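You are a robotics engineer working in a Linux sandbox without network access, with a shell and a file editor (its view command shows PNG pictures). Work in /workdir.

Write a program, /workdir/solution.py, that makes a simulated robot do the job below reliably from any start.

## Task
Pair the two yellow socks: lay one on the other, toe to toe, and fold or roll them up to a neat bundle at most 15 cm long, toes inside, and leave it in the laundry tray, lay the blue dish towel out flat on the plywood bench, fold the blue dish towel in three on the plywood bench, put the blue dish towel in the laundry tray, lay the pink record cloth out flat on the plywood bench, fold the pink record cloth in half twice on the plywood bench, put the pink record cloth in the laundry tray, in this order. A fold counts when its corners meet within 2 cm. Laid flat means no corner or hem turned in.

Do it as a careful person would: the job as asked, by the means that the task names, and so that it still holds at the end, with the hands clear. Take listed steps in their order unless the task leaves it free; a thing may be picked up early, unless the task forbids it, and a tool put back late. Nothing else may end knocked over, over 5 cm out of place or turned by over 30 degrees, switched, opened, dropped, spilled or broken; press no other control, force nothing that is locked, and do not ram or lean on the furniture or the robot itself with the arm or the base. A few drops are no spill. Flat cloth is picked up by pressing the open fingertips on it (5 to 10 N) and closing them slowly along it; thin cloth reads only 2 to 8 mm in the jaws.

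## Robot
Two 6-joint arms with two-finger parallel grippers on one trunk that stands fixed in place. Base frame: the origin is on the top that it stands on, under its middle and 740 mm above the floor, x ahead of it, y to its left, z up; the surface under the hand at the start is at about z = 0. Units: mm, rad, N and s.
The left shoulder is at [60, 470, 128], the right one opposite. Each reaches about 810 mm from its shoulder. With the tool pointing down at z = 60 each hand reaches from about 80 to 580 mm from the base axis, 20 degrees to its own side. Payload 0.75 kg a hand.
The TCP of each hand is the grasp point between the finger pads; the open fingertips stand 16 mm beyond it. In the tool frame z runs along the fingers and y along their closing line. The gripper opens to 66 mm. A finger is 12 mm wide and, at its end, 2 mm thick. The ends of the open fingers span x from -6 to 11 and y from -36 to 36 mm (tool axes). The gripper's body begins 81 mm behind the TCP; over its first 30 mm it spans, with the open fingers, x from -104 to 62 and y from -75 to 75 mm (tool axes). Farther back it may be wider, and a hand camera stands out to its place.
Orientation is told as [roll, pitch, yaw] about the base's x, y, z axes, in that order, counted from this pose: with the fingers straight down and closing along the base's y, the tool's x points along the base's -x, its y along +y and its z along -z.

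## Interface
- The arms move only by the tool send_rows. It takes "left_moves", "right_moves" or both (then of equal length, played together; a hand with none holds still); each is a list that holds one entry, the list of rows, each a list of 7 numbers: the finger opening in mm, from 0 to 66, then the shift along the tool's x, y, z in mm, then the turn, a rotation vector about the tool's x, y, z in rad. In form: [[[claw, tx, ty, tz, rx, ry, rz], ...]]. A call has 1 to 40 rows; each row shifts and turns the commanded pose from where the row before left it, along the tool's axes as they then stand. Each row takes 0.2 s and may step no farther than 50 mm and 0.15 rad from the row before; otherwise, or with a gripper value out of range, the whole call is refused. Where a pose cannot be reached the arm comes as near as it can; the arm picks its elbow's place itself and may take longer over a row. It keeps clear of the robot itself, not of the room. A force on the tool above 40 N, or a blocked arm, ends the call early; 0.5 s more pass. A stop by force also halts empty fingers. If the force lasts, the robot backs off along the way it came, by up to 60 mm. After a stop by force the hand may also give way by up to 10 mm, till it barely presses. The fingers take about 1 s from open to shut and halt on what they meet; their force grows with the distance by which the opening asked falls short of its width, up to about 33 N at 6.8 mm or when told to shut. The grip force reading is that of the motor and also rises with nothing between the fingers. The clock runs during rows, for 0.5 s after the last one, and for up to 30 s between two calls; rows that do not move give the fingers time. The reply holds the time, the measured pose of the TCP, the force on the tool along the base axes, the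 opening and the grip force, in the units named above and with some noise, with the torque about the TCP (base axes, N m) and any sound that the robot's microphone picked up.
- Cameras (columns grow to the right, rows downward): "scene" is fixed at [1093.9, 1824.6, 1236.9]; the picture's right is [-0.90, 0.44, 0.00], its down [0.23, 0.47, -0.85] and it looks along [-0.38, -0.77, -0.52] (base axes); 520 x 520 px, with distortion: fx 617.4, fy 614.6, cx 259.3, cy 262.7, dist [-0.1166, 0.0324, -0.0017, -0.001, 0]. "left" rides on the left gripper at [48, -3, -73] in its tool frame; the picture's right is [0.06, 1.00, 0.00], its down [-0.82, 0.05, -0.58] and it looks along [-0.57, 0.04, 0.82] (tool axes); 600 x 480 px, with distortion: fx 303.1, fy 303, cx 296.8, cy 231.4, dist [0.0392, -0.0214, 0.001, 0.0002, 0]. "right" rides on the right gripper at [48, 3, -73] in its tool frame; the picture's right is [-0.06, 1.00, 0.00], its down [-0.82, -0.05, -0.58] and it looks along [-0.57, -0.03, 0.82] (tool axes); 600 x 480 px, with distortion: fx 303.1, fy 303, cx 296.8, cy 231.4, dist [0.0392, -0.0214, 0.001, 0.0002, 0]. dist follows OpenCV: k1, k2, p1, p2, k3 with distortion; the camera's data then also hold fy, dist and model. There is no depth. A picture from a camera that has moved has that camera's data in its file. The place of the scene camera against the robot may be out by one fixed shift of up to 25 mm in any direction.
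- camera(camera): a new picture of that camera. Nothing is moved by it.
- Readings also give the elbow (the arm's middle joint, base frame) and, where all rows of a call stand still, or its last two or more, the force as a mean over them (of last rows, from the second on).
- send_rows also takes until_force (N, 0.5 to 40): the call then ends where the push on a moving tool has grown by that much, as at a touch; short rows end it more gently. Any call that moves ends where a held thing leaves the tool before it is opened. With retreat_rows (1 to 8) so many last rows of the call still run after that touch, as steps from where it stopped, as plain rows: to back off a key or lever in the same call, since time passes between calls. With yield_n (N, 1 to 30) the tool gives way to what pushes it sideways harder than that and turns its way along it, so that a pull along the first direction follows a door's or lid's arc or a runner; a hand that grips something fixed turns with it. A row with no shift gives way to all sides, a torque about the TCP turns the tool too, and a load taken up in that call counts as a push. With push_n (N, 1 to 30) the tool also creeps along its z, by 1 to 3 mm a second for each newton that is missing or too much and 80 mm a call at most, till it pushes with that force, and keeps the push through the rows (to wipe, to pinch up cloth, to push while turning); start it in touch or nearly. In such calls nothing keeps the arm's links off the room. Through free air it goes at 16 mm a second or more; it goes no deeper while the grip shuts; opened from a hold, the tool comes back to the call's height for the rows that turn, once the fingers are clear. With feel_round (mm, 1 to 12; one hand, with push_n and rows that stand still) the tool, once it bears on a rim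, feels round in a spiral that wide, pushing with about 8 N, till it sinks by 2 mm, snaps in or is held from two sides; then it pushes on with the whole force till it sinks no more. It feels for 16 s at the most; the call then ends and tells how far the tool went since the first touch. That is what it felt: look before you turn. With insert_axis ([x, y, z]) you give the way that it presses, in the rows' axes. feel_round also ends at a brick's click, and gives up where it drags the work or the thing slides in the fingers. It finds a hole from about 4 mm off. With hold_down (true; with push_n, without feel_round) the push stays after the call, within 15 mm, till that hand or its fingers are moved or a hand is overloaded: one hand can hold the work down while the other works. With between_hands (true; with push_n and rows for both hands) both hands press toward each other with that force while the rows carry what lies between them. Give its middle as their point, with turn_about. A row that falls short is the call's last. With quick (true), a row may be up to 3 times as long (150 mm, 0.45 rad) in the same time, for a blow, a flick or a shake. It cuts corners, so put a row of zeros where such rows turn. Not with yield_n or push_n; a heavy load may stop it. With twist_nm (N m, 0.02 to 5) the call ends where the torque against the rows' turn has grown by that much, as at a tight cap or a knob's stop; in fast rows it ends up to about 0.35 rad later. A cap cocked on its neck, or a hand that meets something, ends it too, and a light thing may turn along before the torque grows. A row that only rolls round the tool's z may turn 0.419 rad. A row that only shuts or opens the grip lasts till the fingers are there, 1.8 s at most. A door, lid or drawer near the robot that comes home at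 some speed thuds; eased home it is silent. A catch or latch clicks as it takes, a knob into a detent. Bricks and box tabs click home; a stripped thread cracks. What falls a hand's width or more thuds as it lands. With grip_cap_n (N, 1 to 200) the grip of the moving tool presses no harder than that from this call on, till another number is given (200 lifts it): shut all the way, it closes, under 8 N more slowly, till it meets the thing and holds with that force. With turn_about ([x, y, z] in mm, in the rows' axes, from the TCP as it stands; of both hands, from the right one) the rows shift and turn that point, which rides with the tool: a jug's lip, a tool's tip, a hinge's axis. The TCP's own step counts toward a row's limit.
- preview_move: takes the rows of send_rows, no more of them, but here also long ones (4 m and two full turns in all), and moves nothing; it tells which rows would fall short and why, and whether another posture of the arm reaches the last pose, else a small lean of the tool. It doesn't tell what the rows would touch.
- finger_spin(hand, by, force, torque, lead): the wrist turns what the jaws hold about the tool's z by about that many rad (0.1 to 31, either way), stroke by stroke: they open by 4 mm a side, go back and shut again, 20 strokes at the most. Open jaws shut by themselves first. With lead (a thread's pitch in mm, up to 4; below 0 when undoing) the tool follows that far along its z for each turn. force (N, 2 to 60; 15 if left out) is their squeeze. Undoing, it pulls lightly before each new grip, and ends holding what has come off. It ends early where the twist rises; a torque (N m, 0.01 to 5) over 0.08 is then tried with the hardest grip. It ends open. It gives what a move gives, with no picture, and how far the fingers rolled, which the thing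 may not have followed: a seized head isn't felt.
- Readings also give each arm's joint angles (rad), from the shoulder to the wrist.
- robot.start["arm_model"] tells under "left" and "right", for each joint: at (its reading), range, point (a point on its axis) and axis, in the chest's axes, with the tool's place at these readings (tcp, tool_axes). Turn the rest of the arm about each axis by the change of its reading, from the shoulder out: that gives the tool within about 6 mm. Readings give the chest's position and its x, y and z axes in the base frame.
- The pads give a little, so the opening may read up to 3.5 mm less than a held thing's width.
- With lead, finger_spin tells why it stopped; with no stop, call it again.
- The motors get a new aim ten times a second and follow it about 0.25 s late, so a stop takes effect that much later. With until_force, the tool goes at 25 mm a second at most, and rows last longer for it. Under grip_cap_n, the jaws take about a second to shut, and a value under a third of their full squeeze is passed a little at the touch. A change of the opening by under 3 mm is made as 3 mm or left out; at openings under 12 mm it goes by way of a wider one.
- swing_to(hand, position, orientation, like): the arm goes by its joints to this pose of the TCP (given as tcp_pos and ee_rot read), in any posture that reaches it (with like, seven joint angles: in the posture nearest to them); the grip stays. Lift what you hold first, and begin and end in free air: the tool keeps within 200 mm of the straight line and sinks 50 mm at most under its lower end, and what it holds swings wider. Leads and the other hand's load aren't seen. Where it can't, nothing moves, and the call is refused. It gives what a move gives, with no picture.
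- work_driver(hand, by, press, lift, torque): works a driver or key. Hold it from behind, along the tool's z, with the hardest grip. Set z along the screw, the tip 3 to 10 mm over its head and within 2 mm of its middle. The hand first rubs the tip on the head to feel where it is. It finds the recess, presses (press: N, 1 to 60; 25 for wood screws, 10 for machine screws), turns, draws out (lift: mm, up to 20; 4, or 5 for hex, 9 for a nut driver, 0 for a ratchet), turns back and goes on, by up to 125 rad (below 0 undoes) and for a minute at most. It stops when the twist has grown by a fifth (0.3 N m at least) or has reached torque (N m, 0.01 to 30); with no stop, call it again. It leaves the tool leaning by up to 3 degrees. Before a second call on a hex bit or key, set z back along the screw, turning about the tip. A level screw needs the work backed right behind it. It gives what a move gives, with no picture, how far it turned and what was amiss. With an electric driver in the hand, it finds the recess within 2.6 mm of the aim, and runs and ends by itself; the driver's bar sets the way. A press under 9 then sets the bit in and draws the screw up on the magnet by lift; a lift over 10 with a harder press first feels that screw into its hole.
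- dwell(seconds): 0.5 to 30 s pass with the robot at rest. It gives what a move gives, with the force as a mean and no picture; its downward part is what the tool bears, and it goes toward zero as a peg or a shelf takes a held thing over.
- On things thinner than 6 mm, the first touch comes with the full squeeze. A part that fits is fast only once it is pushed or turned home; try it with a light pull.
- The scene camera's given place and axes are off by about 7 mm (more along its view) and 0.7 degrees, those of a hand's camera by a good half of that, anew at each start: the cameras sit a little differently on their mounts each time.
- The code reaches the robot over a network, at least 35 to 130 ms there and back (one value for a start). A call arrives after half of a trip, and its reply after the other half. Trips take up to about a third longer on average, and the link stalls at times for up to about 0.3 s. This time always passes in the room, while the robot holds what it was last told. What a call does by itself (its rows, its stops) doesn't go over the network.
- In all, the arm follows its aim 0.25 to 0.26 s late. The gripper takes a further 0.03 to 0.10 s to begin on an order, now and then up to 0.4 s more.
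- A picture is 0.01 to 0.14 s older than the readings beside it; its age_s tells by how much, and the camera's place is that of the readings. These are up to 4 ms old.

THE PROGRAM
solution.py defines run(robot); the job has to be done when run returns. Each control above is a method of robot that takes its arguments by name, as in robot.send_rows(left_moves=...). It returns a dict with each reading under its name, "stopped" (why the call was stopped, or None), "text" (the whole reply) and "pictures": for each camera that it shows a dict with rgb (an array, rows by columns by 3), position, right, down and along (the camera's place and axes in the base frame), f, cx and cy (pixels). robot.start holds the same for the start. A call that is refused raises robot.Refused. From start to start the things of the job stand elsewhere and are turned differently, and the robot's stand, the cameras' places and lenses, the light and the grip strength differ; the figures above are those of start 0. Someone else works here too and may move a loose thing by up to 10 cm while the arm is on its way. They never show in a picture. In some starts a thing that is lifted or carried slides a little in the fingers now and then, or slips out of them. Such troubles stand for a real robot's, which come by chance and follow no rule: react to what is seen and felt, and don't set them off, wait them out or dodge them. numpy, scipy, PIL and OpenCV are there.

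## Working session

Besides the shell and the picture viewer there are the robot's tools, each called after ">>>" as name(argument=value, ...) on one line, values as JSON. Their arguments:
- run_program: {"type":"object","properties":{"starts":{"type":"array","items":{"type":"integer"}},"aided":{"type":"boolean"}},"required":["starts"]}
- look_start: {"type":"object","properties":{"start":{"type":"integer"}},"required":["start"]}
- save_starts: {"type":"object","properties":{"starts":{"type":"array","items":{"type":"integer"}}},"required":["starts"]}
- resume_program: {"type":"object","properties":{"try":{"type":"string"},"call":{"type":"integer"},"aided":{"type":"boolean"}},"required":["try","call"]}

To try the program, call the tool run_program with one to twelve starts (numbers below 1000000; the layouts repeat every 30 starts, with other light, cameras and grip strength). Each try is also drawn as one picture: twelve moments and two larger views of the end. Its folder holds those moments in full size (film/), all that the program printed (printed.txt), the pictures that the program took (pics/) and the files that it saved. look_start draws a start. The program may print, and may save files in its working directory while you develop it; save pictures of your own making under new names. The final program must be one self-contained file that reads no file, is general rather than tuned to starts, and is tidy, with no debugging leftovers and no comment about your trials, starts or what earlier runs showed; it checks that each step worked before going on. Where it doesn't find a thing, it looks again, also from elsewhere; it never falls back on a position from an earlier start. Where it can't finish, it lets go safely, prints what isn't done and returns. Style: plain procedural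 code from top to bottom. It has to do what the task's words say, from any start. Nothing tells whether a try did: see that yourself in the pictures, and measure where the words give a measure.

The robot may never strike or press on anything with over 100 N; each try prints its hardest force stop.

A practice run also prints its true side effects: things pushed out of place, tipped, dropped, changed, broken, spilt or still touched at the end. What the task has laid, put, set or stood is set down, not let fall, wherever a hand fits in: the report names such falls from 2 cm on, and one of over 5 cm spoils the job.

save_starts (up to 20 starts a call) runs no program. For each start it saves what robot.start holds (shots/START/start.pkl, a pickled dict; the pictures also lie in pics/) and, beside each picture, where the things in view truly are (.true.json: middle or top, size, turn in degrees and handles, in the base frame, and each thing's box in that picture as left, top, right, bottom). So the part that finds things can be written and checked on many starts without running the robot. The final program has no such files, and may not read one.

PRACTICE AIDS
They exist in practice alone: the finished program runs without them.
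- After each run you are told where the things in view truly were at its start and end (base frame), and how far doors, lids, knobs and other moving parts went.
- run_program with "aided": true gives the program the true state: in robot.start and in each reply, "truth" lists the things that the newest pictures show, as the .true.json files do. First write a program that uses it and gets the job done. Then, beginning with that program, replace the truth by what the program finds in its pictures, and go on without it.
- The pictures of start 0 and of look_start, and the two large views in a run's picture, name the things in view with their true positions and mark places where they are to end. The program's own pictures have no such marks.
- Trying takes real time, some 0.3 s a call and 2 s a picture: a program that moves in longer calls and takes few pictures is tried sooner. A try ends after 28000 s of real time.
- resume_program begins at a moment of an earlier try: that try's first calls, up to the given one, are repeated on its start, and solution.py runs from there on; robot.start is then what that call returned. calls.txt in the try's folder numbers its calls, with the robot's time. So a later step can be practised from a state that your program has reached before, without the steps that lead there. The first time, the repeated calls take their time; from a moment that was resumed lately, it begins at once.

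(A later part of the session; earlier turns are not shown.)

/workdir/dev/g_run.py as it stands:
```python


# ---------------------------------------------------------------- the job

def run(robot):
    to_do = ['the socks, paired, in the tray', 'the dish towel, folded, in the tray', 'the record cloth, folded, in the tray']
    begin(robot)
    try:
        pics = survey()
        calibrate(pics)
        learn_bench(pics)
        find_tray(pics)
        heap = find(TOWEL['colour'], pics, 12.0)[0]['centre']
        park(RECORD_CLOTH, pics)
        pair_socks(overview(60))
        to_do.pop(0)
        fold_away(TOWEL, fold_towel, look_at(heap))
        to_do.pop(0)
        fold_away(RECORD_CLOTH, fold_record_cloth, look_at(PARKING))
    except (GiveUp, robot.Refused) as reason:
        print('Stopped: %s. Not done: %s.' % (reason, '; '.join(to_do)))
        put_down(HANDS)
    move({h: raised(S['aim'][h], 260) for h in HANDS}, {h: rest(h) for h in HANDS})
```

```bash
cd /workdir/dev; wc -l a_arm.py b_cam.py d_see.py c_hand.py e_cloth.py f_sock.py g_run.py; cat c_hand.py
```

```text
  287 a_arm.py
  139 b_cam.py
  252 d_see.py
  532 c_hand.py
  461 e_cloth.py
  254 f_sock.py
   23 g_run.py
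 1948 total


# ---------------------------------------------------------------- going places and looking

SURVEY = [(0.15, -0.15, 1.45, 0, 1.85, 0.15), (0.2, -0.5, 2.0, 0, 1.2, -0.3), (0.7, 0.1, 1.5, 0, 1.55, 0.6),
          (0.5, 0.1, 0.9, 0, 2.1, -0.8), (0.85, 0.15, 0.65, 0, 2.05, 0), (0.6, 0.35, 0.9, 0, 1.9, 0.9),
          (0.6, 0.12, 0.92, 0.7, 1.87, 0.98)]
FAST, REACH = 480, 715


def other(hand):
    return HANDS[1 - HANDS.index(hand)]


def posture(hand, q):
    """The pose for joint angles of the right arm, mirrored for the left."""
    return pose_of(hand, *forward(hand, q * mirror(hand)))


def rest(hand):
    return pose((270, SIDE[hand] * 440), 260, -SIDE[hand] * 0.3)


def travel(goals, opening=OPEN):
    """Takes empty hands up and over to their poses, another hand out of the way; returns whether they got there."""
    goals = dict(goals)
    for hand in HANDS:
        if hand not in goals and norm(S['aim'][hand][:2] - goals[other(hand)][:2]) < 420:
            goals[hand] = rest(hand)
    for attempt in range(4):
        up = {h: raised(S['aim'][h], 110) for h in goals if S['aim'][h][2] < 100 and norm((S['aim'][h] - goals[h])[:2]) > 60}
        legs = [{**up, 'speed': 350}] if up else []
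        if attempt > 1:
            legs.append({h: rest(h) for h in HANDS})
        if move(*legs, {**goals, 'grip': dict.fromkeys(goals, opening), 'speed': FAST}, {'rows': 1}):
            return True
    log('RES travel failed', goals)  #DEV
    return False


def look(goals):
    travel(goals)
    pics = [snap(h) for h in goals]
    keep('look', pics)  #DEV
    return pics


def survey():
    """Pictures of the whole bench, from poses that differ enough to calibrate on."""
    pics = []
    for q in SURVEY:
        travel({h: posture(h, q) for h in HANDS})
        pics += [snap(h) for h in HANDS]
    return pics


def overview(y=0.0):
    """Pictures of a strip of the bench, 40 cm wide and from front to back."""
    return look({h: pose((370, y + SIDE[h] * 215), 340, -SIDE[h] * np.pi / 2, (0.08, -SIDE[h] * 0.17)) for h in HANDS})


def look_at(xy):
    """A picture of a place from above, by the nearer hand."""
    hand = min(HANDS, key=lambda h: distance(h, xy))
    out = bearing(hand, xy)
    xy = S['shoulder'][hand][:2] + np.clip(distance(hand, xy), 260, 800) * heading(out)
    for lean in np.arange(0, 1.3, 0.05):
        goal = pose(xy - (35 + 320 * np.sin(lean)) * heading(out), 320 * np.cos(lean), out, lean * heading(out))
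        goal[0] = max(goal[0], 170)
        if motor_angles(hand, goal) is not None:
            break
    return look({hand: goal})


def find(colour, pics, height=2.0, most=1):
    """The largest patches of a colour; takes more pictures till they are found and seen all round."""
    for attempt in range(6):
        found = patches(pics, colour, height)[:most]
        if not found or found[0]['area'] < 6000:
            pics = survey()
            continue
        hidden = [(s['line'][~s['seen']], s['centre']) for s in found if (~s['seen']).sum() > 8]
        if not hidden or attempt > 3:
            keep('find', pics)  #DEV
            return found
        points, centre = hidden[0]
        first = points[np.random.default_rng(attempt).integers(len(points))]
        place = points[np.linalg.norm(points - first, axis=1) < 120].mean(0)
        pics = pics + look_at(place + 40 * unit(place - centre))
    raise GiveUp('nothing %s is to be seen' % colour)


def tray_pictures():
    """Pictures of both halves of the tray."""
    centre = in_tray(-50, 0)
    if centre[1] < 250:
        return overview(centre[1])
    return [look({'left': pose(centre + vec(0, 55 * way), 360, way * np.pi / 2, (0.12, 0))})[0] for way in (1, -1)]


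def find_tray(pics):
    for attempt in range(3):
        tray = fit_tray(pics)
        if tray:
            S['tray'] = tray
            return
        pics = survey()
    raise GiveUp('the laundry tray is not to be seen')


def move_tray(centre, out):
    """Takes the tray by its left wall and slides it, by way of the far left, till it is seen at a place with its axis along `out`."""
    def wall(centre, out):
        return pose(centre + 14 * out + (TRAY_SIZE[1] / 2 - 2) * across(out), TRAY_RIM - 17 + S['floor']['left'], angle_of(out))
    for attempt in range(5):
        if norm(S['tray']['centre'] - centre) < 25 and S['tray']['out'] @ out > 0.98:
            return
        grip = wall(S['tray']['centre'], S['tray']['out'])
        if travel({'left': raised(grip, 70)}, 40) and move({'left': grip, 'speed': 80}, {'rows': 1}):
            grip[2] += grip[2] - where('left')[2]
            move({'left': grip, 'grip': {'left': 0}, 'rows': 5}, {'rows': 2})
            log('RES wall', state('left'), where('left') - grip)  #DEV
            if holds('left'):
                path = np.maximum(S['tray']['centre'], centre), centre
                move(*[{'left': raised(wall(xy, out), grip[2]), 'speed': 130} for xy in path], {'rows': 2})
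                S['tray'] = dict(S['tray'], centre=S['tray']['centre'] + (where('left') - grip)[:2])
        let_go(['left'], 30)
        find_tray(tray_pictures())
    raise GiveUp('the laundry tray does not go where it should')


def fetch_tray(centre):
    """Slides the tray to a place, and notes where it belongs."""
    find_tray(tray_pictures())
    if 'home' not in S or norm(S['tray']['centre'] - S['home']['centre']) > 35:
        S['home'] = S['tray']
    move_tray(centre, vec(1, 0))


def put_tray_back():
    move_tray(S['home']['centre'], S['home']['out'])


# ---------------------------------------------------------------- where and how to stand on a cloth

# A grip is the place where one fingertip stands on the cloth, and the way from the cloth's edge to that place.
DEPTH, INSET, PIN, RIM_GAP = 35.0, 16.0, 26.0, 24.0


def stance(hand, xy, yaw, lean=(0, 0), facing=0.0):
    """A pose on the bench, in reach, with the closing line level and as nearly square to `yaw` as can be.

    Of the two ways round it takes the one nearer to `facing`, and of `lean` the part that keeps the line level.
    """
    out = bearing(hand, xy)
    xy = S['shoulder'][hand][:2] + np.clip(distance(hand, xy), 150, REACH) * heading(out)
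    spare = (18 + 18 * max(np.sin(out - yaw), 0)) * heading(out)
    for share in np.linspace(1, 0, 11):
        ahead = out + share * wrap(2 * (yaw - out)) / 2
        way, behind = heading(ahead), out + wrap(ahead + np.pi - out)
        turn = behind if np.cos(ahead - facing) < 0 and abs(behind - out) < 2.6 else ahead
        found = within_reach(hand, pose(xy + spare, 0, turn, way * (way @ lean)), way, 1 - 0.25 * share - way @ lean)
        if found is not None:
            break
    else:
        found = pose(xy + spare, 0, out)
    return raised(shifted(found, -spare), TRAY_FLOOR * (beyond_rim(xy, S['tray']) < 0))


def lean_for(gap):
    """How far two hands lean toward each other, so that their bodies stay clear at this distance."""
    return float(np.clip(0.18 + (215 - gap) / 190, 0.18, 0.7))


def stances(grips, turns=None):
    """The poses for grips, such that the hands can go on to turn by so much."""
    poses = {}
    for hand, (at, inward) in grips.items():
        span = grips.get(other(hand), grips[hand])[0] - at
        facing = (bearing(hand, at) - SIDE[hand] - turns[hand]) / 2 if turns else S['aim'][hand][3]
        poses[hand] = stance(hand, at, angle_of(inward) + np.pi / 2, lean_for(norm(span)) * unit(span), facing)
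    return poses


def wrist_gap(grips, turn):
    """How far the two wrists stay apart while they look at these grips."""
    left, right = (backed(p, 300) for p in stances(grips, dict.fromkeys(HANDS, turn)).values())
    return norm((left - right)[:2])


def clears_rim(grip, opening=OPEN):
    gaps = beyond_rim(grip[0] - np.outer([0, opening], grip[1]), S['tray'])
    return gaps.min() > RIM_GAP or gaps.max() < -RIM_GAP


def off_rim(grip, opening=OPEN):
    """The grip, moved deeper into the cloth where a finger would meet the tray's rim; None if that is no help."""
    deeper = [(grip[0] + more * grip[1], grip[1]) for more in range(0, 50, 4)]
    return next((g for g in deeper if clears_rim(g, opening)), None)


def effort(hand, grip):
    """How awkward a grip is for a hand: nought in easy reach, infinite out of reach."""
    at, inward = grip
    if distance(hand, at) > REACH or not clears_rim(grip, 56):
        return np.inf
    p = stance(hand, at, angle_of(inward) + np.pi / 2)
    cramped = max(0, 220 - distance(hand, at)) / 30 + max(0, 150 - at[0]) / 15
    return norm(p[4:]) + 5 * abs(heading(p[3]) @ inward) + cramped


def handier(grip):
    return min(HANDS, key=lambda h: (effort(h, grip) + distance(h, grip[0]) / 1000, distance(h, grip[0])))


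def moved_to(hand, xy, z, turn=0.0):
    """A hand's present pose, moved to a place and turned as far as its wrist allows."""
    out = bearing(hand, xy)
    return pose(xy, z, out + np.clip(S['aim'][hand][3] + turn - out, -2.7, 2.7))


# ---------------------------------------------------------------- pinching and stroking

# A try at a pinch: how much the closing line is tilted, how much farther in it is set, and how hard it is pressed.
TRIES = [(0.0, 0, 7), (0.04, 6, 10), (-0.035, 10, 10)]


def holds(hand):
    return S['grip'][hand] == 0 and S['last'][hand + '_opening'] > 0.4


def press(targets, above, force=7):
    """Sets the fingertips down on their places with a light force; returns False if they met something higher."""
    move({**{h: raised(p, above + S['floor'][h]) for h, p in targets.items()}, 'speed': 300})
    aims = {h: shifted(p, (p - where(h))[:2] - 3 * heading(bearing(h, p))) for h, p in targets.items()}
    depth = {h: S['floor'][h] + targets[h][2] - 2.5 - force / 2 for h in targets}
    for attempt in range(6):
        move({**{h: raised(aims[h], depth[h]) for h in targets}, 'speed': 100}, {'rows': 1})
        light = [h for h in targets if S['last'][h + '_contact_force'][2] < force]
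        if not light:
            break
        for h in light:
            depth[h] -= 4
    heights = {h: where(h)[2] - p[2] for h, p in targets.items()}
    if max(heights.values()) > 27:
        log('RES high', heights)  #DEV
        return False
    S['floor'].update({h: float(np.clip(z, -10, 8)) for h, z in heights.items()})
    return True


def levelled(hand, p):
    """A pose, tilted along its closing line by what the hand has been found to need for both fingertips to touch."""
    return tilted(p, S['roll'][hand] * across(heading(p[3])))


def jaw(pin, way, opening, pile):
    """The pose with one fingertip on a pile of this height at `pin`, and the other on the bench behind it."""
    opening = max(opening, 1.7 * pile, 11 * (pile > 0))
    tilt = np.arcsin(pile / (opening + 1e-9))
    return raised(tilted(shifted(pin, -opening / 2 * np.cos(tilt) * way), tilt * way), pin[2] + pile / 2)


def sweep_up(pins, ways, opening, top, pile, force):
    """Sets one finger of each hand on its pin and sweeps the cloth up against it with the other, along `ways`."""
    starts = {h: jaw(p, ways[h], opening, pile) for h, p in pins.items()}
    above = {h: raised(p, top + 60) for h, p in starts.items()}
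    if not (move({**above, 'grip': dict.fromkeys(pins, opening), 'speed': FAST}) and press(starts, top + 16, force)):
        return False
    info = {h: f"err={(where(h) - starts[h])[:2].round(0)} z={where(h)[2]:.0f} F={S['last'][h + '_contact_force'][2]}" for h in pins}  #DEV
    legs = [{**{h: S['aim'][h] - starts[h] + jaw(p, ways[h], width, pile) for h, p in pins.items()},
             'grip': dict.fromkeys(pins, width)} for width in np.linspace(opening, 0, 7 + int(pile / 3))[1:]]
    lifted = {h: raised(jaw(shifted(p, 15 * ways[h]), ways[h], 0, pile), p[2] + S['floor'][h] + pile + 30) for h, p in pins.items()}
    lift = {**lifted, 'speed': 70}, {'rows': 1}
    if not move(*legs, {'rows': 2}, *lift):
        move({'grip': dict.fromkeys(pins, 0)}, *lift)
    log('RES pinch', opening, force, pile, {h: info[h] + f" -> {state(h)} lean={pins[h][4:]} roll={S['roll'][h]:.3f}" for h in pins})  #DEV
    return True


def pinch(shape, targets, inward, opening, top, pile, tries):
    """Pinches a thing at the targets; a hand that comes up empty makes the next of the tries."""
    closing = {h: across(heading(p[3])) for h, p in targets.items()}
    sense = {h: np.sign(closing[h] @ inward[h]) for h in targets}
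    empty = list(targets)
    for tilt, inset, force in tries:
        trials = {}
        for hand in empty:
            p, along = levelled(hand, targets[hand]), heading(targets[hand][3])
            p = shifted(p, inset * along * np.sign(along @ (shape['centre'] - p[:2])))
            trials[hand] = tilted(p, tilt * sense[hand] * closing[hand])
        if not sweep_up(trials, {h: sense[h] * closing[h] for h in empty}, opening, top, pile, force):
            break
        for hand in filter(holds, empty):
            S['roll'][hand] = float(np.clip(S['roll'][hand] + 0.5 * (tilt - tries[0][0]) * sense[hand] * (top == 0), -0.05, 0.05))
        empty = [h for h in targets if not holds(h)]
        if not empty:
            return True
    return False


def sight(shape, poses, grips):
    """By hand, how far a close look along the fingers shows a thing's outline from where it was; None if it has moved."""
    pics = look({h: backed(p, 150) for h, p in poses.items()})
    drifts = {pic['hand']: drift(shape, pic, grips[pic['hand']][0]) for pic in pics}
    S['doubted'] = not S['doubted'] and any(d is None for d in drifts.values())
    if S['doubted']: log('RES doubted')  #DEV
    return None if S['doubted'] else {h: vec(0, 0) if d is None else d for h, d in drifts.items()}


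def take(shape, grips, turns, opening=52, top=0, pile=0.0, tries=TRIES):
    """Looks closely once more and pinches a thing; returns what the look showed if every hand has it, else None.

    `top` is how high it may stand, `pile` how thick its layers are when pressed.
    """
    targets = stances(grips, turns)
    drifts = sight(shape, {h: raised(p, top) for h, p in targets.items()}, grips)
    if drifts:
        targets = {h: shifted(p, drifts[h]) for h, p in targets.items()}
        if pinch(shape, targets, {h: grips[h][1] for h in grips}, opening, top, pile, tries):
            return drifts
        put_down(grips)
    return None


def tilted(p, by):
    return p + np.r_[0, 0, 0, 0, by]


def stroke(grips, top=0):
    """Pins cloth with one finger and opens the other outward over it, which lays a curled hem or corner down."""
    grips = {h: off_rim(grip) for h, grip in grips.items() if off_rim(grip) and distance(h, grip[0]) < REACH}
    starts = {h: tilted(levelled(h, p), -0.03 * grips[h][1]) for h, p in stances(grips).items()}
    if grips and travel({h: raised(p, top + 60) for h, p in starts.items()}, 4) and press(starts, top + 22):
        ends = {h: raised(shifted(S['aim'][h], -31 * grips[h][1]), S['aim'][h][2] + 1) for h in grips}
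        move({**ends, 'grip': dict.fromkeys(grips, OPEN), 'rows': 7}, {'rows': 1},
             {**{h: raised(p, top + 60) for h, p in ends.items()}, 'speed': 150})


def slide(at, yaw, turn, path):
    """Presses the right hand's open fingertips on a folded cloth and draws it along a path; returns how far it turned on the first leg."""
    start, done = levelled('right', pose(at, 2, yaw)), 0.0
    if travel({'right': raised(start, 80)}, 58) and press({'right': start}, 28, 5):
        aim = S['aim']['right']
        move(*[{'right': levelled('right', pose(xy + aim[:2] - at, aim[2], yaw + turn)), 'speed': 130} for xy in path], {'rows': 1}, push_n=6)
        done = S['aim']['right'][3] - aim[3]
    move({'right': raised(S['aim']['right'], 80), 'speed': 150})
    realign('right')
    return done


def pull_apart(grips, by):
    """Presses a cloth down at two grips and draws them so much farther apart."""
    def gap():
        return norm((where('left') - where('right'))[:2])
    starts = stances(grips)
    if travel({h: raised(p, 70) for h, p in starts.items()}, 12) and press(starts, 22):
        goal = gap() + by
        for attempt in range(3):
            if goal - gap() > 2:
                move({**{h: shifted(S['aim'][h], (gap() - goal) / 2 * grips[h][1]) for h in HANDS}, 'speed': 25}, {'rows': 1})
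        log('RES pulled', round(by), round(gap() - goal))  #DEV
    move({**{h: raised(S['aim'][h], 70) for h in HANDS}, 'speed': 150})


# ---------------------------------------------------------------- carrying and letting go

def carry(*legs):
    """Moves with cloth in the hands; returns False as soon as a hand has lost it or cannot go on."""
    hands = [h for h in HANDS if any(h in leg for leg in legs)]
    for attempt in range(4):
        if not all(holds(h) for h in hands):
            break
        if move(*legs):
            return all(holds(h) for h in hands)
        gaps = [sum(norm(leg[h][:3] - S['aim'][h][:3]) for h in hands if h in leg) or np.inf for leg in legs]
        legs = legs[int(np.argmin(gaps)):]
    log('RES lost', {h: state(h) for h in hands})  #DEV
    return False


def let_go(hands, opening, brush=None):
    """Opens the fingers and draws them off upward, aslant as far as they are tilted along their closing line.

    With a way to `brush` they first pass low over what they held, so that a hem cannot fall back on the cloth.
    """
    low, above = {}, {}
    for hand in hands:
        p, closing = S['aim'][hand], across(heading(S['aim'][hand][3]))
        aslant = closing * (closing @ p[4:])
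        if brush is not None:
            low[hand] = p = tilted(raised(shifted(p, 48 * brush), p[2] + 13), -aslant)
        above[hand] = raised(shifted(p, -55 * aslant * (brush is None)), p[2] + 60)
    for attempt in range(3):
        if move({'grip': dict.fromkeys(hands, opening)}, *[{**low, 'speed': 100}] * bool(low), {**above, 'speed': 200}):
            break


def put_down(hands):
    """Lowers whatever the hands still hold where they are, and lets go."""
    low = {h: raised(S['aim'][h], min(S['aim'][h][2], 45)) for h in hands if holds(h)}
    if low:
        move({**low, 'speed': 150})
    let_go(hands, 50)


def set_down(legs, places, opening, brush=None):
    """Carries cloth along the legs and the last bit down to its places, making up for the sag of the arms, and lets go."""
    if carry(*legs):
        sag = {h: np.r_[(where(h) - S['aim'][h])[:3], 0, 0, 0] for h in places}
        if carry({**{h: raised(p, p[2] + S['floor'][h]) - sag[h] for h, p in places.items()}, 'speed': 100}):
            log('RES down', {h: (where(h) - p)[:3].round(0) for h, p in places.items()})  #DEV
            if D.get('peek'): peek('down', places); note('laid down', 'pink')  #DEV
            let_go(places, opening, brush)
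            return True
    put_down(places)
    return False


def hoist(goals):
    """The legs that take held cloth to the poses, rising first; two hands keep their distance while they turn."""
    legs = []
    for share, rise in ((0.1, 0.45), (0.35, 0.85), (0.68, 1), (1, 1)):
        leg = {h: S['aim'][h] + vec(share, share, rise, share, share, share) * (p - S['aim'][h]) for h, p in goals.items()}
        if len(leg) == 2:
            before, span, after = ((poses['left'] - poses['right'])[:2] for poses in (S['aim'], leg, goals))
            short = (1 - share) * norm(before) + share * norm(after) - norm(span)
            leg = {h: shifted(p, SIDE[h] * short / 2 * unit(span)) for h, p in leg.items()}
        legs.append({**leg, 'speed': 330})
    return legs


def hand_gap():
    return norm((S['aim']['left'] - S['aim']['right'])[:2])


def stretch(most):
    """Draws the hands apart till the cloth between them is taut; returns the distance at which it just is."""
    def apart(by):
        return {h: shifted(S['aim'][h], vec(0, SIDE[h] * by / 2)) for h in HANDS}
    gap = hand_gap()
    # The first bit takes up the friction of the joints, which would pass for the pull of the cloth.
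    move({**apart(14), 'speed': 40})
    f0 = [S['last'][h + '_contact_force'][1] for h in HANDS]  #DEV
    move(apart(max(most - gap, 20)), until_force=5)
    log('RES stretch', round(gap), round(hand_gap()), f0, [S['last'][h + '_contact_force'][1] for h in HANDS], [state(h) for h in HANDS], str(S['last']['stopped'])[:30])  #DEV
    return max(gap, hand_gap() - 20)


def spread(places, run, hang, opening=26, brush=None, glide=0.0):
    """Lets held cloth hang, then lays it out by sinking along `run` to the places, and lets go.

    With a `glide` it first sinks only a little over that distance, so that the hem is swept back as it lands.
    """
    def stage(left, z):
        return {h: raised(shifted(p, -left * unit(run)), p[2] + z) for h, p in places.items()}
    far = norm(run)
    landing = [stage(far + glide - 8, hang + 8), stage(0.85 * far, 0.75 * hang)] if glide else [stage(0.76 * far, 0.93 * hang)]
    legs = [{'rows': 2}, *landing, stage(0.43 * far, (0.5 if glide else 0.6) * hang), stage(35, min(48, 0.35 * hang)), stage(10, 18)]
    return set_down(hoist(stage(far + glide, hang + 35)) + legs, places, opening, brush)


def leaning_back(hand, p, way):
    """A pose with the fingers pointing back against `way` as far as can be, so that a hem let go falls forward."""
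    trials = (tilted(p, -lean * way) for lean in np.arange(0.6, 0, -0.05))
    return next((t for t in trials if motor_angles(hand, raised(t, 40)) is not None and motor_angles(hand, t) is not None), p)


def flip(places, opening):
    """Folds the held edge over to the places, along a path on which the cloth hangs without pulling."""
    starts = S['aim']
    half = np.mean([norm((places[h] - starts[h])[:2]) for h in places]) / 2
    legs = [{**{h: raised(starts[h] + share * (p - starts[h]), p[2] + 18 + rise * half) for h, p in places.items()}, 'speed': 170}
            for share, rise in ((0.12, 0.25), (0.36, 0.64), (0.5, 0.7), (0.66, 0.58), (0.95, 0.05))]
    return set_down(legs, places, opening)


# ---------------------------------------------------------------- taking hold of a heap or a pile

def tip_grip(shape, tip):
    body = GRID[shape['mask']]
    inward = unit(body[np.linalg.norm(body - tip, axis=1) < 55].mean(0) - tip)
    return tip + (DEPTH + 3) * inward, inward


def middle_grips(shape):
    """Grips round about the middle of a patch."""
    room = ndimage.distance_transform_edt(shape['mask'])
    middle = GRID[np.unravel_index((room - np.linalg.norm(GRID - shape['centre'], axis=-1) / 20).argmax(), room.shape)]
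    return [(middle + 25 * heading(a), heading(a)) for a in np.arange(8) * np.pi / 4]


def best_tip(shape, hands, shun=()):
    """The hand and the grip for the tip that juts out most, and lies far from the places to shun."""
    far = np.linalg.norm(shape['line'] - shape['centre'], axis=1)
    corners, options = corners_of(shape), [(-8, grip) for grip in middle_grips(shape)]
    for i in np.nonzero(far == ndimage.maximum_filter1d(far, 31, mode='wrap'))[0]:
        grip = tip_grip(shape, shape['line'][i])
        flaw = min([c['flaw'] for c in corners if norm(c['at'] - shape['line'][i]) < 15] + [8])
        options.append((far[i] / 30 - flaw / 4 + min([norm(grip[0] - p) for p in shun], default=0) / 60, off_rim(grip) or grip))
    others = ndimage.binary_dilation(shape['all'] & ~shape['mask'], iterations=7)
    options = [(effort(hand, grip) + 4 * rank - gain + 5 * others[cell_of(grip[0] - 58 * grip[1])], hand, grip)
               for gain, grip in options for rank, hand in enumerate(hands)]
    cost, hand, grip = min(options, key=lambda option: option[0])
    if cost == np.inf:
        raise GiveUp('the %s thing lies out of reach' % shape['colour'])
    return hand, grip


def trail(shape, hand, grip, goal, run, hang):
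    """Lifts a thing by one grip and draws it out over the bench, the held tip first."""
    way = unit(run)
    turn = wrap(angle_of(-way) - angle_of(grip[1]))
    log('RES trail', hand, grip, goal)  #DEV
    if not (take(shape, {hand: grip}, {hand: turn}, 58, top=30) and spread({hand: moved_to(hand, goal, 8, turn)}, run, hang, 30)):
        return False
    behind = goal - 15 * way, -way
    stroke({hand if effort(hand, behind) < 1 else handier(behind): behind}, 10)
    return True


def end_grip(shape, way, depth):
    """A grip in the middle of the end from which `way` leads into a folded thing, and the length behind it."""
    inward, body = axis_of(shape, way), GRID[shape['mask']]
    along = body @ inward
    middle = body[along < along.min() + 2 * depth].mean(0)
    along = along[np.abs(cross(body - middle, inward)) < 12]
    return (middle + (along.min() + depth - middle @ inward) * inward, inward), np.ptp(along) - depth


def lies_in_tray(shape):
    return beyond_rim(shape['line'], S['tray']).max() < 6
```

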